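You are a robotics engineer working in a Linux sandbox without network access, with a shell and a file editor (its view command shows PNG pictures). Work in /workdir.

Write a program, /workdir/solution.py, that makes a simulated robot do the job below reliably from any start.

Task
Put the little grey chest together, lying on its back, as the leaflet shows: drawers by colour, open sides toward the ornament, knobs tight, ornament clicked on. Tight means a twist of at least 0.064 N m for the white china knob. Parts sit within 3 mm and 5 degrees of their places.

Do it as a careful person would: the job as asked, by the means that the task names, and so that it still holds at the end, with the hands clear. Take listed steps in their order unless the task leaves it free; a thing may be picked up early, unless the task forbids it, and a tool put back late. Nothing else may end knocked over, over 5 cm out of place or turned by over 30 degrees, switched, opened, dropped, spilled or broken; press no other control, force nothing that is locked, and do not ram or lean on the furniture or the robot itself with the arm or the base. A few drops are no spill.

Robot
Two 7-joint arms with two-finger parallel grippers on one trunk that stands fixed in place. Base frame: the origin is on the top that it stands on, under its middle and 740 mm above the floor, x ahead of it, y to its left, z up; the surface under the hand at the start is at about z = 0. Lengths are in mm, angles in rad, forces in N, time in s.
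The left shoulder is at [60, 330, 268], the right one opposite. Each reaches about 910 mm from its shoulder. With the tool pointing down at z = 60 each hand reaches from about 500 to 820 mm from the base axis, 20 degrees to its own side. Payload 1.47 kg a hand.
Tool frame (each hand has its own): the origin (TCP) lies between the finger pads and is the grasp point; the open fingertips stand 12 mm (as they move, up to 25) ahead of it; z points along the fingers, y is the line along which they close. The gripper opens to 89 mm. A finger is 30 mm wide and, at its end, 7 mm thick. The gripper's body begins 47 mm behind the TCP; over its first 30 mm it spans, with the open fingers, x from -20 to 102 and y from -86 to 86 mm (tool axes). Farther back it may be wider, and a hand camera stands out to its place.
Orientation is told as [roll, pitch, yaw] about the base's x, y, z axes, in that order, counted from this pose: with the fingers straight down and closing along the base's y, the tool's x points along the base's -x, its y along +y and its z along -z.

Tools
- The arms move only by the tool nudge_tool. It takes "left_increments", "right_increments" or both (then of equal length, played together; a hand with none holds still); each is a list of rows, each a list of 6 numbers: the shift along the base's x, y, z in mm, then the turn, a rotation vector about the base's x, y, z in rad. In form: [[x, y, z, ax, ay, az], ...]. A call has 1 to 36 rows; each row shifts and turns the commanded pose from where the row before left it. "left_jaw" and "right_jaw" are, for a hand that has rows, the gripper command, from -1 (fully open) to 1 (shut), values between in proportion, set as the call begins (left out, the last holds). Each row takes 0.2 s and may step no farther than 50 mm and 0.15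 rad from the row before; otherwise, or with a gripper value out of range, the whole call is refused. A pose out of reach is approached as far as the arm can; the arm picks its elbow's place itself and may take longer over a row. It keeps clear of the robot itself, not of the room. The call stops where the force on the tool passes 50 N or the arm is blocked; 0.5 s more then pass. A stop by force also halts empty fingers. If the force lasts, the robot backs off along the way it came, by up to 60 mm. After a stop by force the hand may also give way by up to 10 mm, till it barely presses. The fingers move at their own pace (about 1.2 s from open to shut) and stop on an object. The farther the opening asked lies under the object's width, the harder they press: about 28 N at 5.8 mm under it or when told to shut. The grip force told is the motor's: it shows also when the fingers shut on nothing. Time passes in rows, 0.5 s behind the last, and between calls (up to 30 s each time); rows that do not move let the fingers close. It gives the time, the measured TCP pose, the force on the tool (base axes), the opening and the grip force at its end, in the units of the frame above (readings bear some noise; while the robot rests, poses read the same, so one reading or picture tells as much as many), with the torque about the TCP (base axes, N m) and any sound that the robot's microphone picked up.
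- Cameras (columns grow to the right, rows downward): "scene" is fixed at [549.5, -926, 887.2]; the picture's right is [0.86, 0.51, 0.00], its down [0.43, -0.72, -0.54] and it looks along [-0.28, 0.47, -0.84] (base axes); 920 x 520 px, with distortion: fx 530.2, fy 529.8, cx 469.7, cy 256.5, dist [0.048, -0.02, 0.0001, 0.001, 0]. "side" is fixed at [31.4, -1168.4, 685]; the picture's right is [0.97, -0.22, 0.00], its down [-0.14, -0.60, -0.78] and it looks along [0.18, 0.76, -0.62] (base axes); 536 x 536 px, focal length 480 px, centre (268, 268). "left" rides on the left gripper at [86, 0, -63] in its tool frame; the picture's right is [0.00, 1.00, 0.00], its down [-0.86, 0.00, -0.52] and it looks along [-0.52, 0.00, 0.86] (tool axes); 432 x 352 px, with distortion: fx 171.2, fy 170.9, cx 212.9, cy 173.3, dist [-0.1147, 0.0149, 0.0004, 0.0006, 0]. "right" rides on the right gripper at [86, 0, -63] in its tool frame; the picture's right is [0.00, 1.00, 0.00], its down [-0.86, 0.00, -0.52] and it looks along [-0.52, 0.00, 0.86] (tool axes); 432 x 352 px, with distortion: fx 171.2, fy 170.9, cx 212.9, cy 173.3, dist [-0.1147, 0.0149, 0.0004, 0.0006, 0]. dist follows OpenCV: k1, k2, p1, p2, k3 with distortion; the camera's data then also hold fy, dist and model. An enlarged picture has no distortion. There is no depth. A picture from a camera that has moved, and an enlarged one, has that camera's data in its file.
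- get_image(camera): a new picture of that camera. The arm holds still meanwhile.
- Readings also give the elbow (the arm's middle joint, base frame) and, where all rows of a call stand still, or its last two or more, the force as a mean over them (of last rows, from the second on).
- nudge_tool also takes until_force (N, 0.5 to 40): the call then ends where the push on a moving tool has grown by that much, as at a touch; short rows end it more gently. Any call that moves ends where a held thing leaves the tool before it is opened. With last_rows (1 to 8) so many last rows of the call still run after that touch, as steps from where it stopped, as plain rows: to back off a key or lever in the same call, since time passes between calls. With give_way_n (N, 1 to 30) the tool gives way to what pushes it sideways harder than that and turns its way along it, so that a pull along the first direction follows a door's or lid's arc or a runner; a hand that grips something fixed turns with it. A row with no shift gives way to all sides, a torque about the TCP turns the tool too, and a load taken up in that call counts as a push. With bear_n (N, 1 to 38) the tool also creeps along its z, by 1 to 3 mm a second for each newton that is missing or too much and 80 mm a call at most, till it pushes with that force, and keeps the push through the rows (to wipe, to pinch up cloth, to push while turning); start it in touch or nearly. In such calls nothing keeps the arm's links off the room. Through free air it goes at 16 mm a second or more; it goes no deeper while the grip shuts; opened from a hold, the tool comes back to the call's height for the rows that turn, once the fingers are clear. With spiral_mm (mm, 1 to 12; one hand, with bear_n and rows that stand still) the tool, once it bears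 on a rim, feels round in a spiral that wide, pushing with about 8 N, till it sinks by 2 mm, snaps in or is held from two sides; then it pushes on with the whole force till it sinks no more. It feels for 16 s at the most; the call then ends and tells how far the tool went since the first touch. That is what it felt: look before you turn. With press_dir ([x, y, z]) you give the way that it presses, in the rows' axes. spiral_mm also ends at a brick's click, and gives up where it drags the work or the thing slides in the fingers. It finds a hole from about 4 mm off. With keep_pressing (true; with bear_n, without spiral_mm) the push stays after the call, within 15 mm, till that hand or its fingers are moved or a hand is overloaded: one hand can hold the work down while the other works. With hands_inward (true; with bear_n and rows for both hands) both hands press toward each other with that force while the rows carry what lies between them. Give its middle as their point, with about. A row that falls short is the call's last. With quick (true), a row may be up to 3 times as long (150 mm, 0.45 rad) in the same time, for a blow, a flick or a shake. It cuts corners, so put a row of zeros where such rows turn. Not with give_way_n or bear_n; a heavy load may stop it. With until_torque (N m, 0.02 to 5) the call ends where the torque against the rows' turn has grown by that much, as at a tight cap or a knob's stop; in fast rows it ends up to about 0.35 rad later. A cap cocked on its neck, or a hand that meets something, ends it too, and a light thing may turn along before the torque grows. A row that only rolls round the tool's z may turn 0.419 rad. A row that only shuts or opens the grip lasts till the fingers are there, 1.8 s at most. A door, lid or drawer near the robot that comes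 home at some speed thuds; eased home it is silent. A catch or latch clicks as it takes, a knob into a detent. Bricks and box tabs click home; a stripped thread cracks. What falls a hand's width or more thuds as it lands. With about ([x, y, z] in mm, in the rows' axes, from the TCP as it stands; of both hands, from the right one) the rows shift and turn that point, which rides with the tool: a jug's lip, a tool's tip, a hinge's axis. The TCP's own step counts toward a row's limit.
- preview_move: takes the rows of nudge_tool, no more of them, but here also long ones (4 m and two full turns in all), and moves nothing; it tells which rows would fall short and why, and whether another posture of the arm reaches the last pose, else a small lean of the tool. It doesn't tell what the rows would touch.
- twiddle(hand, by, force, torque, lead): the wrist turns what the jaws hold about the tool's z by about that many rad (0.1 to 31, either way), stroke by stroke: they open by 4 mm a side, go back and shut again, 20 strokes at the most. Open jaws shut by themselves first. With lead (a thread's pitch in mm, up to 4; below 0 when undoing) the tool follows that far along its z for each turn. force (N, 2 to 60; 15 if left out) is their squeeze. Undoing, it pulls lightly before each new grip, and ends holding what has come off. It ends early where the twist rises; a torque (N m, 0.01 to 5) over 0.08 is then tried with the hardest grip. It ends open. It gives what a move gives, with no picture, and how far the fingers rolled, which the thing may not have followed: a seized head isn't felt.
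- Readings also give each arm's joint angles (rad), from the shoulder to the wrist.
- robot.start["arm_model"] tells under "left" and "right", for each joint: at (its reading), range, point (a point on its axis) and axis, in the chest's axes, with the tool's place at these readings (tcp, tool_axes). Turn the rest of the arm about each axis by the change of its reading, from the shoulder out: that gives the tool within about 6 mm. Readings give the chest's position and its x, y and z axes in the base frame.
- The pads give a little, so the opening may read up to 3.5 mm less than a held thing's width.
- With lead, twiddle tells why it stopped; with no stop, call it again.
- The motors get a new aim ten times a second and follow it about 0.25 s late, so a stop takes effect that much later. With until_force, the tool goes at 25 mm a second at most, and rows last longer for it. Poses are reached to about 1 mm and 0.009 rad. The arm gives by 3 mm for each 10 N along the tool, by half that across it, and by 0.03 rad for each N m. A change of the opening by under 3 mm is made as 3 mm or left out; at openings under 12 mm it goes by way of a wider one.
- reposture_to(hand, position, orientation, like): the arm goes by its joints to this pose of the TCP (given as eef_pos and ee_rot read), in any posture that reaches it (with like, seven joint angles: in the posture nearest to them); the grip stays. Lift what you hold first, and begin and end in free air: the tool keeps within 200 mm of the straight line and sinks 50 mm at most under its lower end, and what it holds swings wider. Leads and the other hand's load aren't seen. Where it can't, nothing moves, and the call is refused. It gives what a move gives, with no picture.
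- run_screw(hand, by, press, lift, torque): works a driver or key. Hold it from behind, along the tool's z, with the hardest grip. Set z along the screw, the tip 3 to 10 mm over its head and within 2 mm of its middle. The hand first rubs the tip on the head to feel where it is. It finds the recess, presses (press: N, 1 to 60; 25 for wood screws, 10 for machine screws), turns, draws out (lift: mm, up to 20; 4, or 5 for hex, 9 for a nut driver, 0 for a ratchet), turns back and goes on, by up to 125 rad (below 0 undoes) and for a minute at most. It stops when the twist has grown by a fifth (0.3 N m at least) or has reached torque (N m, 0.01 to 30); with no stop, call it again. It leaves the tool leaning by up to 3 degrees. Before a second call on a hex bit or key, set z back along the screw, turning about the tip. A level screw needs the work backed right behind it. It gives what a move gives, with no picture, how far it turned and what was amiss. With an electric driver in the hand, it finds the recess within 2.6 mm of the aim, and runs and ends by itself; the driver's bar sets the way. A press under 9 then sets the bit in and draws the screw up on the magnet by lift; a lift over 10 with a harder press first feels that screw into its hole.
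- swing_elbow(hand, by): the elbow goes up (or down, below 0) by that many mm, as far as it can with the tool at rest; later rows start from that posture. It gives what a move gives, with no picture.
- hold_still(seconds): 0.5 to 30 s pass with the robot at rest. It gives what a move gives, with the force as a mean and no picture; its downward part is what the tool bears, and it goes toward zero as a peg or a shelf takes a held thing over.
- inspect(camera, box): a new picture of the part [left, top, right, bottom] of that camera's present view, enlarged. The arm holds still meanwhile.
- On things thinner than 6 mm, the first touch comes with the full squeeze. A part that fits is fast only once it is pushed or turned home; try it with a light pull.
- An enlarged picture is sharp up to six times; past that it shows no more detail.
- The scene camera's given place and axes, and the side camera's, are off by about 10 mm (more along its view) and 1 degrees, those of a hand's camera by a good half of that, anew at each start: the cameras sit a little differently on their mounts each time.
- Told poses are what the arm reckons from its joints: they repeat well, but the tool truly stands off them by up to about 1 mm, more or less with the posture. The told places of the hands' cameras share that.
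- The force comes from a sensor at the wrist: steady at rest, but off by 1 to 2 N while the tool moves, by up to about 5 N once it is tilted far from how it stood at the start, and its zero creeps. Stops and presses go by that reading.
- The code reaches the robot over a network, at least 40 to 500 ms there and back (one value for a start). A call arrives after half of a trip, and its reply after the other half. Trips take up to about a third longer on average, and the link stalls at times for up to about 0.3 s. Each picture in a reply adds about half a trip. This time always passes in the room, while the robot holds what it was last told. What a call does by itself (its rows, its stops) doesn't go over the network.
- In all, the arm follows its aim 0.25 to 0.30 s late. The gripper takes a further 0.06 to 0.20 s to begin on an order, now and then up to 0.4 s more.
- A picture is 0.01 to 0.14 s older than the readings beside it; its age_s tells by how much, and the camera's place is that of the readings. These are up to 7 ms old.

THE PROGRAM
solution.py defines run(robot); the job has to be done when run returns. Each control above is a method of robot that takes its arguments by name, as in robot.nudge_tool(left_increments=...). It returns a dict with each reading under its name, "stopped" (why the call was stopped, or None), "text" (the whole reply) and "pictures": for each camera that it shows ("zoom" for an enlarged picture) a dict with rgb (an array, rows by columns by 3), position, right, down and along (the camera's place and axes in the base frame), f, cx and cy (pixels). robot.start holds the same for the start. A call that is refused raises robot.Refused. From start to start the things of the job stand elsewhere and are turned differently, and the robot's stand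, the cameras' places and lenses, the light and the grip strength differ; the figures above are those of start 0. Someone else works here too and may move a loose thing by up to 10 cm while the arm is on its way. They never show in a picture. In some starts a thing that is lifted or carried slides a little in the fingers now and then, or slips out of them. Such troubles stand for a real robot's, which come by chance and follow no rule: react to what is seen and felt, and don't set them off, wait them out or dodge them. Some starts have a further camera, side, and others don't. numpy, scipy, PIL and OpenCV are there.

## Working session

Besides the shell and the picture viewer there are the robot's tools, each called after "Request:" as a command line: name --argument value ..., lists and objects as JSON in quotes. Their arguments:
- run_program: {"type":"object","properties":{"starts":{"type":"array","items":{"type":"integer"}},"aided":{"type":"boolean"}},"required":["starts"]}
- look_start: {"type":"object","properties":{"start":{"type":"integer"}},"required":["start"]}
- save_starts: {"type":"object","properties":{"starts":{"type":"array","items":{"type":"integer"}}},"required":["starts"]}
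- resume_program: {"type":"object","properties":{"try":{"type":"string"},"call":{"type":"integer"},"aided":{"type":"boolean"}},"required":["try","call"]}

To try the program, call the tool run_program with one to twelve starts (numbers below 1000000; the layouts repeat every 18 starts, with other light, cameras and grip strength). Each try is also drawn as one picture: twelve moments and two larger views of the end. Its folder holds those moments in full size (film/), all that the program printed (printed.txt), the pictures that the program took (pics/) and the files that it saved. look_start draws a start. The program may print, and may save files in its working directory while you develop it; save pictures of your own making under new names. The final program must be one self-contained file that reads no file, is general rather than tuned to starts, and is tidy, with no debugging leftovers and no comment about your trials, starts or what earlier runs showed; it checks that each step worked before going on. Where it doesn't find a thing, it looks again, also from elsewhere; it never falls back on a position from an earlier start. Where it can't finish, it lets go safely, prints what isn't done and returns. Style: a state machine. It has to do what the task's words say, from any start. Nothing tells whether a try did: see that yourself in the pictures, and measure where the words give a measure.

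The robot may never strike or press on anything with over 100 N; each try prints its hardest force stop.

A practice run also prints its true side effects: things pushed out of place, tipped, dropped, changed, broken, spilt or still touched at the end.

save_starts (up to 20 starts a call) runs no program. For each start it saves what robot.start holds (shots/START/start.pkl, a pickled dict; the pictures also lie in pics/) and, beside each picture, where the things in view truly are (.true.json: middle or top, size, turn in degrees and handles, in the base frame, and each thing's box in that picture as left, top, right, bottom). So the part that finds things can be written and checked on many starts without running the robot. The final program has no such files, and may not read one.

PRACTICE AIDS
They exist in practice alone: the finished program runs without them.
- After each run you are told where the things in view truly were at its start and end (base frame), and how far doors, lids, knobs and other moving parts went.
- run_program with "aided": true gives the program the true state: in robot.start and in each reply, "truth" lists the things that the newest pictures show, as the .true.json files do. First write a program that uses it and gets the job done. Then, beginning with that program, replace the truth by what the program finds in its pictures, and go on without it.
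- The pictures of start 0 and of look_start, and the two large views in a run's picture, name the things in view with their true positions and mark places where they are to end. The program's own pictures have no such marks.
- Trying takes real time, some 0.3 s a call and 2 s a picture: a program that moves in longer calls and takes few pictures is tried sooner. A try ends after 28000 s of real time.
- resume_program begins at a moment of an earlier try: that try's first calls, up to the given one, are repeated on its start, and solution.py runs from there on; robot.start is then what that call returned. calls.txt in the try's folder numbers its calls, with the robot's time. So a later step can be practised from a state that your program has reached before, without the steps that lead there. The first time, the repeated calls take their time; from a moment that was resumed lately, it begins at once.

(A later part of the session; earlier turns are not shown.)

```bash
cd /workdir && cat src/30_view.py src/32_find.py src/35_fit.py src/40_bench.py
```

```text
# ---------------------------------------------------------------- pictures

class View:
    """One picture of a hand camera; `mount` corrects the camera's told pose."""

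    def __init__(self, picture, mount, robot_balls):
        axes = Rotation.from_matrix(np.array([picture["right"], picture["down"], picture["along"]]).T)
        self.told, self.mount = frame(picture["position"], axes.as_matrix()), mount
        self.focal = np.array([picture["f"], picture.get("fy", picture["f"])], float)
        self.centre = np.array([picture["cx"], picture["cy"]], float)
        self.lens = np.array(picture["dist"] if picture.get("dist") is not None else np.zeros(5), float)
        self.image = cv2.GaussianBlur(np.asarray(picture["rgb"], np.float32), (0, 0), 0.7)
        self.size = np.array(self.image.shape[1::-1])
        self.gradients = [cv2.Scharr(self.image, cv2.CV_32F, dx, 1 - dx, scale=1 / 32) for dx in (1, 0)]
        self.grain = max(1.0, 1.3 * float(np.median(np.linalg.norm(self.gradients[0], axis=2))))
        self.range = self.range_to(robot_balls)

    @property
    def pose(self):
        return self.told @ self.mount

    def pixels(self, points, pose=None):
        """Where points fall in the picture; those behind the camera fall far outside."""
        local = put(inverse(self.pose if pose is None else pose), points)
        ideal = local[..., :2] / np.maximum(local[..., 2:], 1e-3)
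        squared = np.minimum((ideal ** 2).sum(axis=-1, keepdims=True), 5)
        k1, k2, p1, p2, _ = self.lens
        a, b = np.clip(ideal[..., :1], -3, 3), np.clip(ideal[..., 1:], -3, 3)
        skew = np.concatenate([2 * p1 * a * b + p2 * (squared + 2 * a * a),
                               p1 * (squared + 2 * b * b) + 2 * p2 * a * b], axis=-1)
        bent = ideal * (1 + k1 * squared + k2 * squared ** 2) + skew
        return np.clip(bent * self.focal + self.centre, -9e3, 9e3)

    def rays(self, pixels):
        matrix = np.array([[self.focal[0], 0, self.centre[0]], [0, self.focal[1], self.centre[1]], [0, 0, 1]])
        ideal = cv2.undistortPoints(np.asarray(pixels, float).reshape(-1, 1, 2), matrix, self.lens)[:, 0]
        return unit(np.c_[ideal, np.ones(len(ideal))]) @ self.pose[:3, :3].T

    def range_to(self, balls):
        """For every fourth pixel, how far the view is free of the robot."""
        grid = np.stack(np.meshgrid(np.arange(0, self.size[0], 4), np.arange(0, self.size[1], 4)), axis=-1)
        rays, to_balls = self.rays(grid + 1.5), balls[:, :3] - self.pose[:3, 3]
        ahead = rays @ to_balls.T
        hit = (ahead > balls[:, 3]) & ((to_balls ** 2).sum(axis=1) - ahead ** 2 < (balls[:, 3] + 1) ** 2)
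        return np.where(hit, ahead - balls[:, 3] / 2, 1e4).min(axis=1).reshape(grid.shape[:2])

    def sees(self, points, border=2):
        pixels = self.pixels(points)
        inside = ((pixels >= border) & (pixels <= self.size - 1 - border)).all(axis=-1)
        column, row = np.moveaxis(np.clip(pixels, 0, self.size - 1).astype(int) // 4, -1, 0)
        return inside & (np.linalg.norm(points - self.pose[:3, 3], axis=-1) < self.range[row, column])

    def sample(self, pixels, image=None, method=cv2.INTER_LINEAR):
        return cv2.remap(self.image if image is None else image, np.asarray(pixels, np.float32), None, method,
                         borderMode=cv2.BORDER_REPLICATE)


# ---------------------------------------------------------------- finding things from above

TABLE = np.array([[-80.0, -1000.0], [640.0, 860.0]])


def ramp(values, low, high):
    return np.clip((values - low) / (high - low), 0, 1)


def table_tone(view):
    """The logarithm of the table's colour in a view."""
    pixels = np.stack(np.meshgrid(np.arange(4, view.size[0], 8), np.arange(4, view.size[1], 8)), axis=-1)
    rays, eye = view.rays(pixels), view.pose[:3, 3]
    places = eye + rays * (eye[2] / np.maximum(-rays[:, 2:], 0.05))
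    on_table = view.sees(places) & (places[:, 0] > TABLE[0, 0]) & (places[:, 0] < 480) & (rays[:, 2] < -0.5)
    tones = np.log(view.sample(pixels).reshape(-1, 3)[on_table if on_table.sum() > 50 else slice(None)] + 3)
    apart = tones[:, None] - tones[::5]
    alike = (np.ptp(apart, axis=2) < 0.06) & (abs(apart[..., 1]) < 0.2)
    plain = np.exp(-np.ptp(tones[::5], axis=1) / 0.4) * np.exp(2 * tones[::5, 1])
    return np.median(tones[alike[:, np.argmax(alike.sum(axis=0) * plain)]], axis=0)


def likeness(tones, colour):
    """How much each pixel, given against the table's colour, looks like the named colour."""
    red, blue, light = tones[..., 0] - tones[..., 1], tones[..., 2] - tones[..., 1], tones.mean(axis=-1)
    if colour == "table":
        return ramp(-np.hypot(red, blue + 0.02), -0.14, -0.08) * ramp(light, -0.75, -0.55) * ramp(-light, -0.3, -0.2)
    if colour == "grey":
        return np.exp(-((red + 0.03) ** 2 + (blue - 0.12) ** 2) / 0.025) * ramp(-light, 0.15, 0.35)
    if colour == "white":
        around = cv2.medianBlur(np.clip(light * 100 + 128, 0, 255).astype(np.uint8), 31) / 100 - 1.28
        return ramp(light - np.maximum(around, -0.5), 0.03, 0.22) * ramp(-np.hypot(red - 0.02, blue - 0.02), -0.16, -0.08)
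    wanted = complex(*COLOURS[colour])
    ratio = (red + 1j * blue) / wanted
    return np.exp(-(np.angle(ratio) / 0.3) ** 2) * ramp(abs(ratio), 0.4, 0.7)


def edge_field(image, faint):
    """Each pixel's edge as a vector of twice its angle, of length 1 where the edge is clear."""
    gx, gy = (cv2.Scharr(image, cv2.CV_32F, dx, 1 - dx, scale=1 / 32).reshape(*image.shape[:2], -1) for dx in (1, 0))
    total = (gx * gx + gy * gy).sum(axis=2) + faint ** 2
    return np.array([(gx * gx - gy * gy).sum(axis=2) / total, 2 * (gx * gy).sum(axis=2) / total])


class Plan:
    """The views laid over each other on a level plane, where whatever lies in that plane is sharp."""

    def __init__(self, views, height, region=TABLE, cell=2.0):
        self.cell, self.origin = cell, region[0]
        xs, ys = (np.arange(low, high, cell) for low, high in region.T)
        self.places = np.stack(np.meshgrid(xs, ys, [height]), axis=-1)[:, :, 0]
        self.layers = []
        for view in views:
            to_eye = view.pose[:3, 3] - self.places
            away = np.linalg.norm(to_eye, axis=2)
            weight = view.sees(self.places) * (np.maximum(to_eye[..., 2], 0) / away) ** 2 * (300 / away) ** 2
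            if weight.max() > 0.01:
                tones = np.log(view.sample(view.pixels(self.places)) + 3) - table_tone(view)
                self.layers.append((tones.astype(np.float32), weight.astype(np.float32)))
        self.weight = sum(weight for _, weight in self.layers) + np.full(self.places.shape[:2], 0.005, np.float32)
        self.edges = self.mean(lambda tones: edge_field(tones, 0.012 * cell)) + np.zeros((2, 1, 1), np.float32)

    def mean(self, measure):
        return sum(measure(tones) * weight for tones, weight in self.layers) / self.weight

    def stencil(self, shape, pose):
        """The shape's top, seen from above in this pose."""
        pieces = [put(pose, list(itertools.product(*box.T))) for box in shape.boxes]
        pieces = pieces if len(shape.lines) else [put(pose, body) for body in shape.rounds]
        half = int((max(np.linalg.norm(piece[:, :2], axis=1).max() for piece in pieces) + 14) / self.cell)
        fine = np.zeros((8 * half + 4, 8 * half + 4), np.uint8)
        for piece in pieces:
            if piece[:, 2].max() > self.places[0, 0, 2] - 9:
                corners = np.rint((piece[:, :2] / self.cell + half) * 4 + 1.5).astype(np.int32)
                cv2.fillConvexPoly(fine, cv2.convexHull(corners), 255)
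        return cv2.resize(fine, None, fx=0.25, fy=0.25, interpolation=cv2.INTER_AREA).astype(np.float32) / 255

    def match(self, shape, rest, colour, yaws, count):
        """The best places for a shape that lies as in `rest`, as (score, pose), the best first."""
        coloured = np.float32(self.mean(lambda tones: likeness(tones, colour)))
        best, best_yaw = np.full(coloured.shape, -1.0), np.zeros(coloured.shape)
        for yaw in yaws:
            top = self.stencil(shape, flat(0, 0, 0, yaw) @ rest)
            away = ndimage.distance_transform_edt(~ndimage.binary_fill_holes(ndimage.binary_closing(top > 0.3)))
            ring = np.float32((away * self.cell > 3) & (away * self.cell < 13))
            lines = edge_field(cv2.GaussianBlur(top, (0, 0), 0.8), 0.15)
            score = cv2.filter2D(coloured, -1, top / top.sum() - 0.7 * ring / ring.sum())
            outline_score = sum(cv2.filter2D(np.float32(seen), -1, wanted / np.hypot(*lines).sum())
                                for seen, wanted in zip(self.edges, lines))
            score = np.sqrt(np.maximum(score, 0) * np.maximum(outline_score, 0))
            best_yaw[score > best], best = yaw, np.maximum(score, best)
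        peaks = np.argwhere((best == ndimage.maximum_filter(best, int(30 / self.cell))) & (best > 0.1))
        peaks = sorted(map(tuple, peaks), key=lambda at: -best[at])[:count]
        return [(best[at], flat(*self.places[at][:2], 0, best_yaw[at]) @ rest) for at in peaks]


# ---------------------------------------------------------------- fitting a shape to its edges

STANDING = np.array([7, 7, 1.5, 0.004, 0.004, 0.14])    # how far off a standing thing's guessed pose may be
MOUNT_SLACK = np.array([5, 5, 5, 0.015, 0.015, 0.015])
POSE_SLACK = np.array([0.3, 0.3, 0.3, 0.001, 0.001, 0.001])


def hidden(points, eye, shape):
    """Which points, given in a shape's frame, the shape hides from the eye."""
    if not len(shape.lines):
        steps = points[:, None] + np.arange(2.0, 30)[:, None] * unit(eye - points)[:, None]
        head = shape.rounds[0][::72]
        reach = np.interp(steps[..., 2], head[:, 2], head[:, 0] - 0.3, left=-1, right=-1)
        return (np.hypot(steps[..., 0], steps[..., 1]) < reach).any(axis=1)
    ray = np.where(abs(eye - points) < 1e-9, 1e-9, eye - points)
    covered = np.zeros(len(points), bool)
    for low, high in shape.boxes:
        one, other = (low + 0.2 - points) / ray, (high - 0.2 - points) / ray
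        enters, leaves = np.minimum(one, other).max(axis=1), np.maximum(one, other).min(axis=1)
        covered |= (leaves > np.maximum(enters, 0)) & (enters < 1)
    return covered


def spread_along(path, pixels, least):
    """Points along a path, five pixels apart in the picture."""
    run = np.r_[0, np.cumsum(np.linalg.norm(np.diff(pixels, axis=0), axis=1))]
    count = int(np.clip(run[-1] / 5, least, 250))
    marks = (np.arange(count) + 0.5) * run[-1] / max(count, 1)
    return np.stack([np.interp(marks, run, values) for values in path.T], axis=1)


def outline(view, camera, shape, pose, others):
    """Points on a shape's visible edges, in its frame, and the edges' directions there."""
    eye = put(inverse(pose), camera[:3, 3])
    points, tangents = [], []
    paths = np.linspace(shape.lines[:, 0], shape.lines[:, 1], 9, axis=1)
    for path, pixels in zip(paths, view.pixels(put(pose, paths), camera)):
        points.append(spread_along(path, pixels, 0))
        tangents.append(np.tile(unit(path[-1] - path[0]), (len(points[-1]), 1)))
    for body in shape.rounds:
        pixels = view.pixels(put(pose, body), camera).astype(np.float32)
        loop = cv2.convexHull(pixels, returnPoints=False).ravel()
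        loop = np.r_[loop, loop[0]]
        points.append(spread_along(body[loop], pixels[loop], 10))
        tangents.append(unit(np.roll(points[-1], -1, axis=0) - np.roll(points[-1], 1, axis=0)))
    points, tangents = np.vstack(points), np.vstack(tangents)
    places = put(pose, points)
    seen = view.sees(places, 5) & ~hidden(points, eye, shape)
    for other, other_pose in others:
        back = inverse(other_pose)
        seen &= ~hidden(put(back, places), put(back, camera[:3, 3]), other)
    return points[seen], tangents[seen]


class Edges:
    """A shape's edges as one view should show them, and how they move with each small change."""

    def __init__(self, view, camera, shape, pose, others, hinge):
        self.view = view
        points, tangents = outline(view, camera, shape, pose, others)
        places = put(pose, points)
        self.pixels = view.pixels(places, camera)
        slopes = np.stack([view.pixels(places + 0.01 * axis, camera) - self.pixels for axis in np.eye(3)], axis=2) * 100
        self.along = unit(np.einsum("nij,nj->ni", slopes, tangents @ pose[:3, :3].T))
        self.across = self.along[:, ::-1] * [-1, 1]
        pull = np.einsum("ni,nij->nj", self.across, slopes)
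        self.scale = np.linalg.norm(pull, axis=1)
        self.by_pose, self.by_camera = (
            sign * np.hstack([pull @ at[:3, :3], np.cross(put(inverse(at), places), pull @ at[:3, :3])])
            for sign, at in ((1, hinge), (-1, camera)))

    def strength(self, offsets):
        """The picture's contrast across each edge, at these offsets in pixels from it."""
        line = self.pixels[:, None] + self.across[:, None] * offsets[..., None]
        change = 0
        for aside in (-1.5, 0, 1.5):
            at = line + aside * self.along[:, None]
            for axis, gradient in enumerate(self.view.gradients):
                change = change + self.view.sample(at, gradient, cv2.INTER_CUBIC) * self.across[:, axis, None, None]
        return np.linalg.norm(change, axis=2) / (3 * self.view.grain)

    def nearest(self, reach):
        """The offset of the likeliest true edge within so many mm, and how clear that edge is."""
        span = np.maximum(reach * self.scale, 2.0)[:, None]
        steps = np.linspace(-1, 1, 25)
        contrast = self.strength(span * steps)
        peaks = (contrast[:, 1:-1] > contrast[:, :-2]) & (contrast[:, 1:-1] >= contrast[:, 2:])
        merit = np.sqrt(contrast[:, 1:-1]) * peaks * np.exp(-1.5 * steps[1:-1] ** 2)
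        best, each = merit.argmax(axis=1) + 1, np.arange(len(contrast))
        before, at, after = (contrast[each, best + k] for k in (-1, 0, 1))
        fraction = np.clip(0.5 * (before - after) / np.minimum(before - 2 * at + after, -1e-9), -1, 1)
        return span[:, 0] * (steps[best] + fraction / 12), np.clip(at / 2 - 0.5, 0, 1) * (merit.max(axis=1) > 0)


def twist(change):
    return frame(change[:3], turn(change[3:]))


def best_shift(all_edges, slack, size):
    """Tries a grid of shifts and turns in the three loosest directions and returns the best one."""
    extent = slack * [1, 1, 1, size, size, size]
    loose = [i for i in np.argsort(-extent)[:3] if extent[i] > 2]
    grid = np.zeros((15 ** len(loose), 6))
    grid[:, loose] = np.array(list(itertools.product(np.linspace(-1.4, 1.4, 15), repeat=len(loose)))) * slack[loose]
    reach, merit = 2.5 * extent.max(), np.zeros(len(grid))
    for edges in all_edges:
        contrast = edges.strength(edges.scale[:, None] * np.linspace(-reach, reach, 121))
        peaks = (contrast >= ndimage.maximum_filter1d(contrast, 3, axis=1)) * np.clip(contrast / 4 - 0.25, 0, 1)
        peaks = np.minimum(ndimage.gaussian_filter1d(peaks, 3.5, axis=1) * 8.8, 1)
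        some = np.arange(len(peaks))[::len(peaks) // 400 + 1]
        moved = grid @ (edges.by_pose[some] / edges.scale[some, None]).T
        merit += peaks[some, np.clip(np.rint(moved / reach * 60 + 60), 0, 120).astype(int)].sum(axis=1)
    return grid[np.argmax(merit * (1 - 0.01 * ((grid / slack) ** 2).sum(axis=1)))]


@dataclass
class Fit:
    pose: np.ndarray
    support: float = 0.0       # the share of the visible edges that the pictures bear out
    count: int = 0             # how many edge points were visible
    worst: float = 0.0         # the support in the worst view
    mount: np.ndarray = None

    @property
    def evidence(self):
        return (self.support - 0.45) * self.count


def fit(views, shape, guess, slack=STANDING, others=(), hinge=None, calibrate=False):
    """Moves a shape from a guess till its edges lie on those in the views.

    `slack` tells how far it may shift along and turn about the axes of `hinge`.
    With `calibrate`, the mount of the views' camera is fitted too.
    """
    hinge = frame(put(guess, shape.middle)) if hinge is None else hinge
    held = inverse(hinge) @ guess
    spread = np.concatenate([slack] + ([MOUNT_SLACK] + [POSE_SLACK] * len(views) if calibrate else []))
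    state, size = np.zeros(len(spread)), norm((shape.high - shape.low)[:2]) / 2

    def edges_now():
        moved, found = hinge @ twist(state[:6]), []
        for i, view in enumerate(views):
            camera = view.pose @ twist(state[6:12] + state[12 + 6 * i:18 + 6 * i]) if calibrate else view.pose
            edges = Edges(view, camera, shape, moved @ held, others, moved)
            edges.index = i
            found += [edges] if len(edges.pixels) >= 6 else []
        return found

    state[:6] = best_shift(edges_now(), slack, size) if not calibrate else 0
    result = Fit(guess)
    for reach in (12, 12, 4, 3, 2, 1.5, 1, 1) if calibrate else (2.5, 1.5, 1, 0.8):
        slopes, offsets, clear, noise = [], [], [], []
        for edges in edges_now():
            slope = np.zeros((len(edges.pixels), len(state)))
            slope[:, :6] = edges.by_pose
            if calibrate:
                slope[:, 6:12] = slope[:, 12 + 6 * edges.index:18 + 6 * edges.index] = edges.by_camera
            slopes.append(slope)
            if reach > 10:
                offsets.append(edges.by_pose @ best_shift([edges], STANDING * [1.3, 1.3, 1, 1, 1, 0.4], size))
                clear.append(np.ones(len(slope)))
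            else:
                for found, value in zip((offsets, clear), edges.nearest(reach)):
                    found.append(value)
            noise.append(np.hypot(0.35, 0.12 * edges.scale))
        if not slopes:
            return Fit(guess)
        borne = [np.mean(np.minimum(2 * c, 1) * (abs(o) < 2.5 * n)) for o, c, n in zip(offsets, clear, noise)]
        counts = [len(o) for o in offsets]
        slope, offset, clear, noise = np.vstack(slopes), *map(np.concatenate, (offsets, clear, noise))
        step = np.zeros(len(state))
        for _ in range(6):
            weight = 0.2 * clear / noise ** 2 / (1 + ((offset - slope @ step) / (noise * (1 + reach))) ** 2) ** 2
            normal = slope.T @ (slope * weight[:, None]) + np.diag(spread ** -2.0)
            step = np.linalg.solve(normal, slope.T @ (weight * offset) - state / spread ** 2)
        state += step
        result = Fit(hinge @ twist(state[:6]) @ held, np.average(borne, weights=counts), sum(counts), min(borne))
    result.mount = views[0].mount @ twist(state[6:12]) if calibrate else None
    return result


# ---------------------------------------------------------------- what is known of the bench

FIRM = STANDING * [0.15, 0.15, 0.5, 0.4, 0.4, 0.06]     # for a thing whose pose is nearly known


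def region_round(pose, reach):
    return np.clip(pose[:2, 3] + [[-reach], [reach]], *TABLE)


def nearest_views(views, shape, pose, count=3):
    middle = put(pose, [shape.middle])
    showing = [view for view in views if view.sees(middle, 12)[0]]
    return sorted(showing, key=lambda view: norm(view.pose[:3, 3] - middle[0]))[:count]


class Bench:
    """Where the chest and its parts were last seen."""

    def __init__(self):
        self.chest = None
        self.parts = leaflet()
        self.free_spots = []

    def assembly(self, without=None):
        return joined([(CHEST, np.eye(4))] + [(part.kind.shape, part.seat) for part in self.parts
                                              if part.seated and part is not without])

    def loose(self, without=None):
        return [(part.kind.shape, part.pose) for part in self.parts
                if not part.seated and part.pose is not None and part is not without]

    def things(self, without=None):
        return ([] if self.chest is None else [(self.assembly(without), self.chest)]) + self.loose(without)

    def find_chest(self, views, region=TABLE):
        """Looks for the chest in these views and tells whether it is there."""
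        shape = self.assembly()
        found = Plan(views, RIM, region, 4).match(CHEST, np.eye(4), "grey", np.arange(0, math.tau, 0.08), 3)
        fits = [fit(nearest_views(views, shape, pose, 1), shape, pose, STANDING * [1.5, 1.5, 3, 1, 1, 0.5])
                for score, pose in found if score > 0.75 * found[0][0]]
        best = max(fits, key=lambda one: one.support, default=None)
        print("   chest", [(round(s, 2)) for s, _ in found], [round(f.support, 2) for f in fits])  #DEV
        if best and best.support > 0.5:
            self.chest = flat(*best.pose[:2, 3], 0, yaw_of(best.pose))
        return bool(best and best.support > 0.5)

    def taken(self, place, part):
        """Whether a place lies within the outline of some other thing."""
        for shape, pose in self.things(part):
            local = put(inverse(pose), place)[:2]
            if (local > shape.low[:2] - 8).all() and (local < shape.high[:2] + 8).all():
                return True
        return False

    def best_fit(self, part, views, guess, slack=STANDING):
        """Fits a part near a guess; a drawer is tried every way round, to tell its open side."""
        turns = np.arange(4) * math.pi / 2 if part.kind is DRAWERS else [0]
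        fits = [fit(views, part.kind.shape, guess @ flat(0, 0, 0, yaw), slack, self.things(part)) for yaw in turns]
        return max(fits, key=lambda one: one.evidence)

    def find(self, part, views, region=TABLE, plans=None):
        """Looks for a loose part in these views and tells whether it is there."""
        kind, plans = part.kind, {} if plans is None else plans
        top = kind.stands + kind.shape.high[2] - 3 * (kind is KNOBS)
        if top not in plans:
            plans[top] = Plan(views, top, region)
        yaws = [0] if kind is KNOBS else np.arange(0, math.pi, 4 / kind.shape.high[0])
        found = plans[top].match(kind.shape, frame(Z * kind.stands), part.colour, yaws, 14)
        found = [(score * ramp(-norm(pose[:3, 3] - self.chest[:3, 3]), -1500, -450), pose) for score, pose in found]
        for score, pose in sorted(found, key=lambda one: -one[0]):
            if score > 0.4 and not self.taken(pose[:3, 3], part):
                best = self.best_fit(part, nearest_views(views, kind.shape, pose), pose)
                if best.support > 0.45 and not self.taken(best.pose[:3, 3], part):
                    part.pose = flat(*best.pose[:2, 3], kind.stands, yaw_of(best.pose))
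                    return True
        return False

    def map_free_spots(self, views):
        """Notes the places on the bench that are bare for a good way round."""
        plan = Plan(views, 0, np.array([[100.0, -700.0], [480.0, 700.0]]), 5)
        bare = ndimage.distance_transform_edt(plan.mean(lambda tones: likeness(tones, "table")) > 0.45) * plan.cell
        spots = plan.places[::6, ::6][bare[::6, ::6] > 35]
        self.free_spots = sorted(spots, key=lambda spot: norm(spot - [300, 0, 0]))
```

```bash
cd /workdir && cat src/50_plan.py dev/wrap.py dev/build.py
```

```text
# ---------------------------------------------------------------- choosing an arm and a grip

def grip_on(kind, side, lean=0.0, back=0.0):
    """The tool's pose in a part's frame; it leans about a point 6 mm behind the fingertips."""
    return pointing_down(Z * (kind.tips + 6), side, lean) @ frame(Z * (6 - back - fingertips_ahead(kind.width)))


def at_entry(part, seat, twin=0.0):
    """A part's pose as it first meets a seat."""
    return seat @ flat(0, 0, part.kind.entry - part.seat[2, 3], twin)


@dataclass
class Errand:
    """How a part is to be taken, and where it is then put: into its seat or aside on the bench."""
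    grip: np.ndarray
    pick: Reach
    place: Reach
    twin: float = 0.0
    aside: np.ndarray = None


class Planner:
    """Finds errands that the arms have room for."""

    def __init__(self, arms, bench):
        self.arms, self.bench = arms, bench
        self.parked = {arm: arm.solve(pointing_down(arm.base + 300 * heading(1.7 * arm.side) + 330 * Z,
                                                    1.7 * arm.side), 0.0) for arm in arms}
        self.failed = []    # reaches that the arm could not follow

    def other(self, arm):
        return self.arms[arm is self.arms[0]]

    def room(self, arm, things):
        return Room(arm, self.other(arm), self.parked[self.other(arm)], things)

    def reach(self, room, goal, opening, beyond=()):
        """Like Room.reach, but not in a way that has failed before."""
        tried = [reach.joints[4] for reach in self.failed if reach.arm is room.arm
                 and norm(difference(reach.goal, goal) * [1, 1, 1, 60, 60, 60]) < 15]
        rolls = [roll for roll in Arm.ROLLS[:5 if goal[2, 2] < -0.99 else None] if roll not in tried]
        reach = room.reach(goal, opening, beyond, rolls=rolls) if len(tried) < 2 else None
        if reach:
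            reach.merit -= 15 * len(tried)
        return reach

    def seat_reach(self, arm, part, grip, twin):
        """The way to put a part, held in this grip, into its seat; a knob needs room to be turned."""
        goal = at_entry(part, self.bench.chest @ part.seat, twin) @ grip
        beyond = [shifted(goal, Z * max(part.seat[2, 3] - part.kind.entry, -55))]
        if part.kind is KNOBS:
            beyond += [beyond[0] @ flat(0, 0, 0, roll) for roll in (0.6, 1.2, 1.8, 2.5)]
        return self.reach(self.room(arm, self.bench.loose(part)), goal, part.kind.width + 12, beyond)

    def straight(self, part, pose):
        """The best errand that takes a part from this pose right into its seat, or None."""
        kind, errands = part.kind, []
        for arm in self.arms if pose[2, 2] > 0.99 else ():
            room, places = self.room(arm, self.bench.things(part)), {}
            for side in kind.sides:
                grip = grip_on(kind, side)
                pick = self.reach(room, pose @ grip, kind.opening)
                for twin in kind.twins if pick else ():
                    key = round(math.degrees(side + twin)) % 360
                    if key not in places:
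                        places[key] = self.seat_reach(arm, part, grip, twin)
                    if places[key]:
                        errands.append(Errand(grip, pick, places[key], twin))
        return max(errands, default=None, key=lambda errand: errand.pick.merit + errand.place.merit
                   - 2 * abs(errand.pick.joints - errand.place.joints).max())

    def aside_reach(self, arm, part, grip):
        """A free spot where a part in this grip can be stood and taken again, and the way to it."""
        room = self.room(arm, self.bench.things(part))
        for spot in [spot for spot in self.bench.free_spots if room.gap(np.array([[*spot[:2], 30, 0]])) > 65][:12]:
            poses = [flat(*spot, yaw) for yaw in np.arange(8) * math.tau / 8]
            ways = [(pose, self.reach(room, pose @ grip, part.kind.opening)) for pose in poses]
            for pose, reach in sorted((way for way in ways if way[1]), key=lambda way: -way[1].merit)[:2]:
                if self.straight(part, pose):
                    return pose, reach
        return None, None

    def by_way_of_bench(self, part):
        """The best errand that only brings a part out to where it can be taken straight, or None."""
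        kind, picks = part.kind, []
        for arm in self.arms:
            room = self.room(arm, self.bench.things(part))
            for side, lean in itertools.product(kind.sides, (0, 0.3, -0.3, 0.55, -0.55, 0.8, -0.8)):
                for back in (0, 3, 5):
                    grip = grip_on(kind, side, lean, back)
                    pick = self.reach(room, part.pose @ grip, kind.opening)
                    if pick:
                        picks.append((pick.merit - 12 * abs(lean) - back, grip, pick))
                        break
        for _, grip, pick in sorted(picks, key=lambda one: -one[0])[:6]:
            pose, place = self.aside_reach(pick.arm, part, grip)
            if place:
                return Errand(grip, pick, place, aside=pose)
        return None

    def errand(self, part):
        errand = self.straight(part, part.pose) or self.by_way_of_bench(part)
        if not errand:
            raise Setback(f"no hand has room to take the {part.name} to its seat")
        return errand


# ---- dev only: call log ----
import json as _json, time as _time, traceback as _tb
class _Logged:
    def __init__(s, robot):
        s._r = robot; s.start = robot.start; s.Refused = robot.Refused; s._f = open('log.jsonl', 'w'); s._n = 0
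        s._t0 = _time.time(); s.truth = robot.start.get('truth'); s._put('start', {}, robot.start, 0)
    def _put(s, name, kw, r, dt):
        d = {k: v for k, v in r.items() if k not in ('pictures',)}
        d['pictures'] = {c: {k: v for k, v in p.items() if k != 'rgb'} for c, p in (r.get('pictures') or {}).items()}
        if r.get('truth'): s.truth = r['truth']
        s._f.write(_json.dumps(dict(n=s._n, name=name, kw=kw, reply=d, dt=round(dt, 2), t=round(_time.time() - s._t0, 1)), default=lambda o: o.tolist() if hasattr(o, 'tolist') else str(o)) + '\n'); s._f.flush()
    def __getattr__(s, name):
        def call(**kw):
            t = _time.time(); s._n += 1
            try: r = getattr(s._r, name)(**kw)
            except s.Refused as e:
                s._put(name, kw, {'refused': str(e)}, _time.time() - t); raise
            s._put(name, kw, r, _time.time() - t); return r
        return call
_run = run
def run(robot):
    global LOG
    LOG = _Logged(robot)
    try: _run(LOG)
    except Exception: print(_tb.format_exc())
    print('real time', round(_time.time() - LOG._t0), 'calls', LOG._n)
import sys,glob
parts=sorted(glob.glob('/workdir/src/*.py'))
mode=sys.argv[1] if len(sys.argv)>1 else 'dev'
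txt=''.join(open(p).read() for p in parts)
open('/workdir/dev/lib.py','w').write(txt)
for extra in sys.argv[2:]: txt+='\n'+open(extra).read()
if mode=='dev': txt+=open('/workdir/dev/wrap.py').read()
elif mode!='lib': txt=''.join(l for l in txt.splitlines(True) if not l.rstrip().endswith('#DEV'))
compile(txt,'solution.py','exec')
if mode!='lib': open('/workdir/solution.py','w').write(txt)
print(len(txt.splitlines()),'lines')
```

```bash
cd /workdir && cat src/60_job.py
```

```text
# ---------------------------------------------------------------- the job

# From where a hand looks over its half of the bench: x, distance from the middle, side of its camera.
SURVEY = [(240, 580, math.pi), (380, 700, 0), (380, 380, 0), (380, 90, 0), (250, 130, math.pi)]
IN_HAND = np.array([0.6, 0.4, 2.5, 0.004, 0.04, 0.003])     # how a part may sit off its place in the fingers
TIGHT = 0.12        # N m, well over the 0.064 that is asked
SNAP_FORCE = 34.0


class State(Enum):
    SURVEY = auto()
    NEXT = auto()
    SEARCH = auto()
    PICK = auto()
    SET_ASIDE = auto()
    AIM = auto()
    INSERT = auto()
    TIGHTEN = auto()
    CLICK = auto()
    CHECK = auto()
    RECOVER = auto()
    FINISH = auto()
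    STOP = auto()


class Job:
    """The state machine: each state is the method of its name and returns the next state."""

    def __init__(self, robot):
        self.robot = robot
        self.arms = [Arm(robot, name) for name in ("left", "right")]
        self.bench = Bench()
        self.planner = Planner(self.arms, self.bench)
        self.part = self.errand = self.arm = self.trouble = None
        self.seat = None    # the part's seat as last sighted from the working hand

    def run(self):
        state = State.SURVEY
        while state is not State.STOP:
            print(f"[{max(a.reply['clock'] for a in self.arms):.0f}] {state.name}", self.part.name if self.part else "")  #DEV
            try:
                state = getattr(self, state.name.lower())()
            except (Setback, self.robot.Refused) as trouble:
                print(f"{state.name.lower()}: {trouble}")
                self.trouble = trouble
                state = State.STOP if state is State.FINISH else State.RECOVER
        missing = [part.name for part in self.bench.parts if not part.done]
        print("Not done: " + ", ".join(missing) if missing else "The chest is put together.")

    # ---- looking and crossing

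    def look(self, arm, points=None):
        """A picture from a hand's camera; with points, an enlarged one of the part that shows them."""
        balls = np.vstack([each.body() for each in self.arms])
        if points is None:
            arm.view = View(self.robot.get_image(camera=arm.name)["pictures"][arm.name], arm.mount, balls)
            return arm.view
        pixels = arm.view.pixels(points)
        half = arm.view.size / 2 * np.clip((np.ptp(pixels, axis=0) / arm.view.size).max(), 0.18, 0.8)
        middle = np.clip((pixels.min(axis=0) + pixels.max(axis=0)) / 2, half, arm.view.size - half)
        box = np.rint(np.r_[middle - half, middle + half]).astype(int).tolist()
        return View(self.robot.inspect(camera=arm.name, box=box)["pictures"]["zoom"], arm.mount, balls)

    def rise(self, arm):
        """Takes a hand back up the way it came down."""
        reach, arm.way_in = arm.way_in, None
        if reach:
            sunk = put(inverse(reach.near), arm.pose[:3, 3])[2]
            if sunk > 5:
                arm.go(arm.pose @ frame(-Z * sunk), 14)
            if norm(reach.high[:3, 3] - arm.pose[:3, 3]) > 8:
                arm.go(frame(reach.high[:3, 3], arm.pose[:3, :3]))

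    def cross(self, arm, joints, goal=None):
        """Brings an arm to a posture high above the bench."""
        self.rise(arm)
        other = self.planner.other(arm)
        balls = hand_balls(arm.width)
        if arm.load:
            balls = np.vstack([balls, np.c_[put(arm.held, arm.load.kind.shape.corners), np.full(8, 5)]])
        room = Room(arm, other, other.joints, self.bench.things(arm.load))
        for _ in range(3):
            for way in itertools.islice(room.ways(joints, balls), _, _ + 1):
                try:
                    for posture in way:
                        arm.reposture(posture, goal if posture is joints else None)
                    return
                except self.robot.Refused as refusal:
                    print("   refused", refusal)  #DEV
                    self.trouble = refusal
        raise Blocked(f"the {arm.name} arm finds no way across")

    def park(self, arm):
        if abs(arm.joints - self.planner.parked[arm]).max() > 0.3:
            self.cross(arm, self.planner.parked[arm])

    def come_near(self, reach):
        """Brings a hand down to where it stands off from a pose."""
        arm = reach.arm
        self.park(self.planner.other(arm))
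        try:
            self.cross(arm, reach.joints, reach.high)
            rows = [difference(b, a).tolist() for a, b in ((arm.pose, reach.near), (reach.near, reach.goal))]
            preview = self.robot.preview_move(**{f"{arm.name}_increments": rows})
            if preview.get(f"{arm.name} hand would fall short"):
                raise Blocked(preview["text"])
            arm.way_in = reach
            if norm(difference(reach.near, arm.pose)) > 3:
                arm.go(reach.near)
        except Blocked:
            self.planner.failed.append(reach)
            raise

    def look_from(self, arm, pose):
        """A picture with the tool in this pose, or None if the arm has no room for that."""
        joints = next((joints for joints in (arm.solve(pose, roll) for roll in Arm.ROLLS[:3])
                       if joints is not None), None)
        if joints is None or (self.planner.room(arm, self.bench.things()).gaps(joints, hand_balls(89)) < 15).any():
            return None
        self.park(self.planner.other(arm))
        self.cross(arm, joints, pose)
        return self.look(arm)

    # ---- states

    def survey(self):
        """Looks over the bench, fits the cameras to the chest and finds the parts."""
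        for arm in self.arms:
            x, y, _ = arm.pose[:3, 3]
            arm.go(frame((min(x, 400), y, 340), arm.pose[:3, :3]), 40)
        for arm in sorted(self.arms, key=lambda arm: arm.side * arm.pose[1, 3]):
            self.park(arm)
        views = {}
        for arm in self.arms:
            looks = (self.look_from(arm, pointing_down((x, y * arm.side, 330), side)) for x, y, side in SURVEY)
            views[arm] = [view for view in looks if view]
        everything = sum(views.values(), [])
        if not self.bench.find_chest(everything):
            raise Setback("the chest is not in sight")
        nearer, farther = sorted(self.arms, key=lambda arm: norm(arm.base - self.bench.chest[:3, 3]))
        self.calibrate(nearer, views[nearer], STANDING * [1, 1, 0.3, 0.3, 0.3, 1])
        self.calibrate(farther, views[farther], np.array([0.6, 0.6, 0.5, 0.002, 0.002, 0.003]))
        plans = {}
        for part in self.bench.parts:
            self.bench.find(part, everything, plans=plans)
        self.bench.map_free_spots(everything)
        return State.NEXT

    def calibrate(self, arm, survey_views, slack):
        """Finds how a camera truly sits on its hand, from pictures of the chest taken all round it."""
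        middle, views = put(self.bench.chest, Z * RIM), []
        toward = math.atan2(*(middle - arm.base)[1::-1])
        for side in toward + np.array([0.0, 1.5, 3.0, -1.5]):
            for lean, back in itertools.product((0, 0.3), (0, 70, 140, 210)):
                pose = shifted(pointing_down(middle, side, lean) @ frame(-Z * 135), -back * heading(toward))
                pose[:3, 3] += 25 * heading(side) + 20 * Z * (back > 0)
                view = self.look_from(arm, pose)
                if view:
                    views.append(view)
                    break
        views += [view for view in survey_views if view.sees(put(self.bench.chest, CHEST.corners)).sum() >= 6]
        result = fit(views, CHEST, self.bench.chest, slack, calibrate=True)
        print("   mount", arm.name, len(views), round(result.support, 2), round(result.worst, 2), result.mount[:3, 3].round(2), (1e3 * turn_of(result.mount[:3, :3])).round(1), result.pose[:3, 3].round(2))  #DEV
        if result.support < 0.6:
            raise Setback(f"the {arm.name} camera's pictures of the chest do not agree")
        arm.mount = result.mount
        self.bench.chest = flat(*result.pose[:2, 3], 0, yaw_of(result.pose))
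        for view in survey_views:
            view.mount = arm.mount

    def next(self):
        self.part = next((part for part in self.bench.parts if not part.done), None)
        if self.part is None:
            return State.FINISH
        return State.SEARCH if self.part.pose is None else State.PICK

    def search(self):
        """Looks for the part round where it was last seen, then over all of the bench."""
        part, views = self.part, []
        last = self.bench.chest[:3, 3] if part.pose is None else part.pose[:3, 3]
        part.pose = None
        stations = [(arm, pointing_down((x, y * arm.side, 330), side)) for arm in self.arms for x, y, side in SURVEY]
        for arm, pose in sorted(stations, key=lambda station: norm(station[1][:3, 3] - last)):
            view = self.look_from(arm, pose)
            views += [view] if view else []
            if len(views) in (3, len(stations)) and self.bench.find(part, views):
                return State.PICK
        raise Lost(f"the {part.name} is not in sight")

    def pick(self):
        """Looks at the part from close by, closes the fingers on it and lifts it."""
        part, kind = self.part, self.part.kind
        errand = self.errand = self.planner.errand(part)
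        arm = self.arm = errand.pick.arm
        print("   errand", arm.name, errand.pick.joints.round(2), round(errand.pick.merit), round(errand.place.merit), errand.aside is not None)  #DEV
        self.rise(arm)
        arm.set_opening(kind.opening)
        self.come_near(errand.pick)
        views = [self.look(arm)]
        seen = self.bench.best_fit(part, views, part.pose, STANDING * [1, 1, 0.3, 1, 1, 1])
        print("   seen", round(seen.support, 2), seen.count, difference(seen.pose, part.pose).round(3))  #DEV
        if seen.support < 0.5:
            if not self.bench.find(part, views, region_round(part.pose, 190)):
                raise Lost(f"the {part.name} is not where it was")
            return State.PICK
        views.append(self.look(arm, put(seen.pose, kind.shape.corners * 1.3)))
        seen = fit(views, kind.shape, seen.pose, FIRM, self.bench.things(part))
        moved = difference(seen.pose, part.pose)
        part.pose = flat(*seen.pose[:2, 3], kind.stands, yaw_of(part.pose if kind is KNOBS else seen.pose))
        if norm(moved[:3]) > 15 or abs(moved[5]) > 0.3:
            return State.PICK
        goal = part.pose @ errand.grip
        arm.go(goal @ frame(-Z * 35), 12, until_force=15)
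        arm.settle(goal @ frame(-Z * 35), 0.8)
        arm.go(goal, 4, until_force=6)
        arm.settle(goal, 0.4)
        arm.set_opening(0)
        print("   grip", arm.width, round(seen.support, 2), (inverse(goal) @ arm.pose)[:3, 3].round(2), arm.reading("force"))  #DEV
        if abs(arm.width - kind.width) > 2.5:
            raise Lost(f"the fingers closed to {arm.width:.0f} mm, not on the {part.name}")
        off = put(inverse(errand.grip), Z * (kind.tips + 6))
        arm.held = inverse(errand.grip)
        arm.held[[0, 2], 3] += (put(inverse(arm.pose) @ part.pose, Z * (kind.tips + 6)) - off)[[0, 2]]
        arm.load, arm.gripped = part, arm.width
        self.rise(arm)
        return State.AIM if errand.aside is None else State.SET_ASIDE

    def set_aside(self):
        """Stands the part on a free spot, to be taken again."""
        arm, part = self.arm, self.part
        self.come_near(self.errand.place)
        goal = self.errand.aside @ inverse(arm.held)
        arm.go(shifted(goal, 12 * Z), 6, until_force=8)
        arm.move(shifted(goal, -3 * Z), 0.7, until_force=3)
        part.pose, arm.load = self.errand.aside, None
        arm.set_opening(part.kind.opening)
        return State.PICK

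    def sight_chest(self, views, slack):
        """Fits the chest with what is in it to these views."""
        held = [(self.part.kind.shape, self.arm.pose @ self.arm.held)] if self.arm.load else []
        return fit(views, self.bench.assembly(self.part), self.bench.chest, slack, held + self.bench.loose(self.part))

    def aim(self):
        """Holds the part over its seat and measures both in the same pictures."""
        arm, part, kind, bench = self.arm, self.part, self.part.kind, self.bench
        self.come_near(self.errand.place)
        views = [self.look(arm)]
        chest = self.sight_chest(views, STANDING * [1, 1, 0.5, 0.5, 0.5, 0.4])
        print("   chest", round(chest.support, 2), chest.count, difference(chest.pose, bench.chest).round(3))  #DEV
        if chest.support < 0.5:
            raise Setback("the chest is not where it was")
        bench.chest = flat(*chest.pose[:2, 3], 0, yaw_of(chest.pose))
        self.seat = bench.chest @ part.seat
        for _ in range(3):
            hover = shifted(self.entry_pose(), Z * kind.hover)
            arm.go(hover, 12, until_force=10)
            arm.settle(hover, 0.8, kind.shape.high[0])
            self.measure()
            change = difference(shifted(self.entry_pose(), Z * kind.hover), arm.pose)
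            if norm(change * [1, 1, 0.5, 70, 70, 70]) < 2.5:
                return State.INSERT
        raise Setback(f"the {part.name} does not stay still in the fingers")

    def entry_pose(self):
        """The tool's pose at which the held part meets its seat."""
        return at_entry(self.part, self.seat, self.errand.twin) @ inverse(self.arm.held)

    def measure(self):
        """Finds how the part sits in the fingers and where its seat is, from the hand as it stands."""
        arm, part, kind, bench = self.arm, self.part, self.part.kind, self.bench
        views, pose = [self.look(arm)], arm.pose @ arm.held
        for x, radius in kind.sights:
            window = put(pose, lathe([(-kind.hover, radius), (min(kind.shape.high[2], 30), 0.7 * radius)], x))
            views.append(self.look(arm, window))
        held = fit(views, kind.shape, pose, IN_HAND, hinge=arm.pose @ frame(Z * (fingertips_ahead(arm.width) - 6)))
        print("   held", round(held.support, 2), held.count, difference(inverse(arm.pose) @ held.pose, arm.held).round(3))  #DEV
        if held.support < 0.35:
            raise Setback(f"the {part.name} cannot be made out in the fingers")
        arm.held = inverse(arm.pose) @ held.pose
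        chest = self.sight_chest(views, FIRM)
        print("   chest", round(chest.support, 2), chest.count, difference(chest.pose, bench.chest).round(3))  #DEV
        if chest.support < 0.45:
            raise Setback("the chest is not where it was")
        self.seat = chest.pose @ part.seat
        if kind is KNOBS:
            drawer = fit(views, DRAWER, self.seat @ frame(-Z * 70), np.array([0.8, 0.8, 0.2, 0.001, 0.001, 0.015]),
                         [(kind.shape, held.pose), (bench.assembly(), chest.pose)])
            print("   drawer", round(drawer.support, 2), drawer.count, difference(drawer.pose @ frame(Z * 70), self.seat).round(3))  #DEV
            self.seat[:3, 3] = put(drawer.pose, Z * 70)
        self.seat = flat(*self.seat[:3, 3], yaw_of(self.seat))
        bench.chest = flat(*chest.pose[:2, 3], 0, yaw_of(chest.pose))

    def foot_height(self):
        """The height of the held part's foot in the chest's frame."""
        return (self.arm.pose @ self.arm.held)[2, 3] - self.seat[2, 3] + self.part.seat[2, 3]

    def insert(self):
        """Lowers the part into its seat, feeling for the way in where it catches, and lets go."""
        arm, part, kind = self.arm, self.part, self.part.kind
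        entry = self.entry_pose()
        arm.move(shifted(entry, 2.5 * Z), 4)
        arm.settle(shifted(entry, 2.0 * Z), 0.25, kind.shape.high[0])
        print("   aimed", difference(entry, arm.pose).round(3), arm.reading("force"))  #DEV
        lowest_tip = put(entry, [(x, 0, fingertips_ahead(arm.width)) for x in (-15, 15)])[:, 2].min()
        way = min(lowest_tip - (self.seat[2, 3] - part.seat[2, 3]) - kind.floor, kind.entry - part.seat[2, 3] + 2)
        enough = {KNOBS: 2.2, ORNAMENTS: 2.0}.get(kind, 38)
        arm.move(shifted(entry, -min(way, 6) * Z), 0.4, until_force=4)
        print("   first", round(self.foot_height(), 2), difference(entry, arm.pose).round(3), arm.reading("force"), arm.reading("ft_torque"), arm.reply["stopped"])  #DEV
        for _ in range(3):
            if not arm.reply["stopped"] and way > 6:
                arm.step(np.r_[0, 0, entry[2, 3] - way - arm.pose[2, 3], 0, 0, 0], 2, until_force=9)
                print("   down", round(self.foot_height(), 2), difference(entry, arm.pose).round(3), arm.reading("force"), arm.reply["stopped"])  #DEV
            if self.foot_height() < kind.entry - enough:
                break
            arm.rows([np.zeros(6)] * 2, bear_n=8, spiral_mm=3)
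            print("   spiral", round(self.foot_height(), 2), difference(entry, arm.pose).round(3), arm.reply["text"][:300])  #DEV
            if self.foot_height() < kind.entry - enough:
                break
        else:
            raise Setback(f"the {part.name} does not go in")
        part.seated, arm.load = True, None
        if kind is KNOBS:
            return State.TIGHTEN
        if arm.pose[2, 3] < entry[2, 3] - way - 0.7:
            arm.step(np.r_[0, 0, entry[2, 3] - way - arm.pose[2, 3], 0, 0, 0], 2)
        arm.set_opening(kind.width + 10)
        return State.CLICK if kind is ORNAMENTS else State.CHECK

    def tighten(self):
        """Screws the knob down till the wrist feels it tight."""
        arm = self.arm
        for _ in range(5):
            reply = arm.call("twiddle", hand=arm.name, by=20, lead=1, torque=TIGHT)
            print("   twiddle", round(self.foot_height(), 2), reply.get("fingers rolled"), reply.get("strokes"), reply["stopped"])  #DEV
            if reply["stopped"]:
                return State.CHECK
        raise Setback(f"the {self.part.name} does not come tight")

    def push_down(self, height, force):
        """Pushes on the part's middle, whose top is at about this height, with the shut fingertips."""
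        arm = self.arm
        pose = frame(self.seat[:3, 3] * [1, 1, 0] + Z * (height + fingertips_ahead(0)), self.errand.place.goal[:3, :3])
        arm.go(shifted(pose, 12 * Z), 10)
        arm.set_opening(0)
        arm.move(shifted(pose, -30 * Z), 1.0, until_force=4)
        reply = arm.rows([np.zeros(6)] * 8, bear_n=force)
        print("   push", round(arm.pose[2, 3] - fingertips_ahead(0), 2), arm.reading("force"), reply["text"][:200])  #DEV
        arm.go(shifted(pose, 12 * Z), 10)
        return reply

    def click(self):
        """Presses the ornament onto its pegs till it snaps."""
        reply = self.push_down(self.foot_height() + 14, SNAP_FORCE)
        if "snap" not in reply["text"]:
            raise Setback("the ornament did not click")
        return State.CHECK

    def check(self):
        """Looks whether the part sits in its seat."""
        arm, part, kind = self.arm, self.part, self.part.kind
        arm.go(frame(self.seat[:3, 3] * [1, 1, 0] + Z * 155, arm.pose[:3, :3]), 12)
        views = [self.look(arm)]
        chest = self.sight_chest(views, FIRM)
        seat = chest.pose @ part.seat
        top = put(seat, kind.shape.corners[1::2] * [1, 1, 1] + np.sign(kind.shape.corners[1::2]) * [15, 15, 0])
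        views.append(self.look(arm, top))
        seen = fit(views, kind.shape, seat, np.array([0.7, 0.7, 5, 0.01, 0.01, 0.01]),
                   [(self.bench.assembly(part), chest.pose)])
        print("   check", round(chest.support, 2), round(seen.support, 2), seen.count, difference(inverse(seat) @ seen.pose, np.eye(4)).round(3))  #DEV
        part.done = True
        return State.NEXT

    def recover(self):
        part = self.part
        if part is None or part.seated or part.setbacks >= 3 or any(arm.load for arm in self.arms):
            return State.FINISH
        part.setbacks += 1
        for arm in self.arms:
            if arm.way_in:
                arm.set_opening(part.kind.opening)
                self.rise(arm)
        return State.SEARCH if isinstance(self.trouble, Lost) else State.NEXT

    def finish(self):
        for arm in self.arms:
            self.park(arm)
        return State.STOP


def run(robot):
    Job(robot).run()
```

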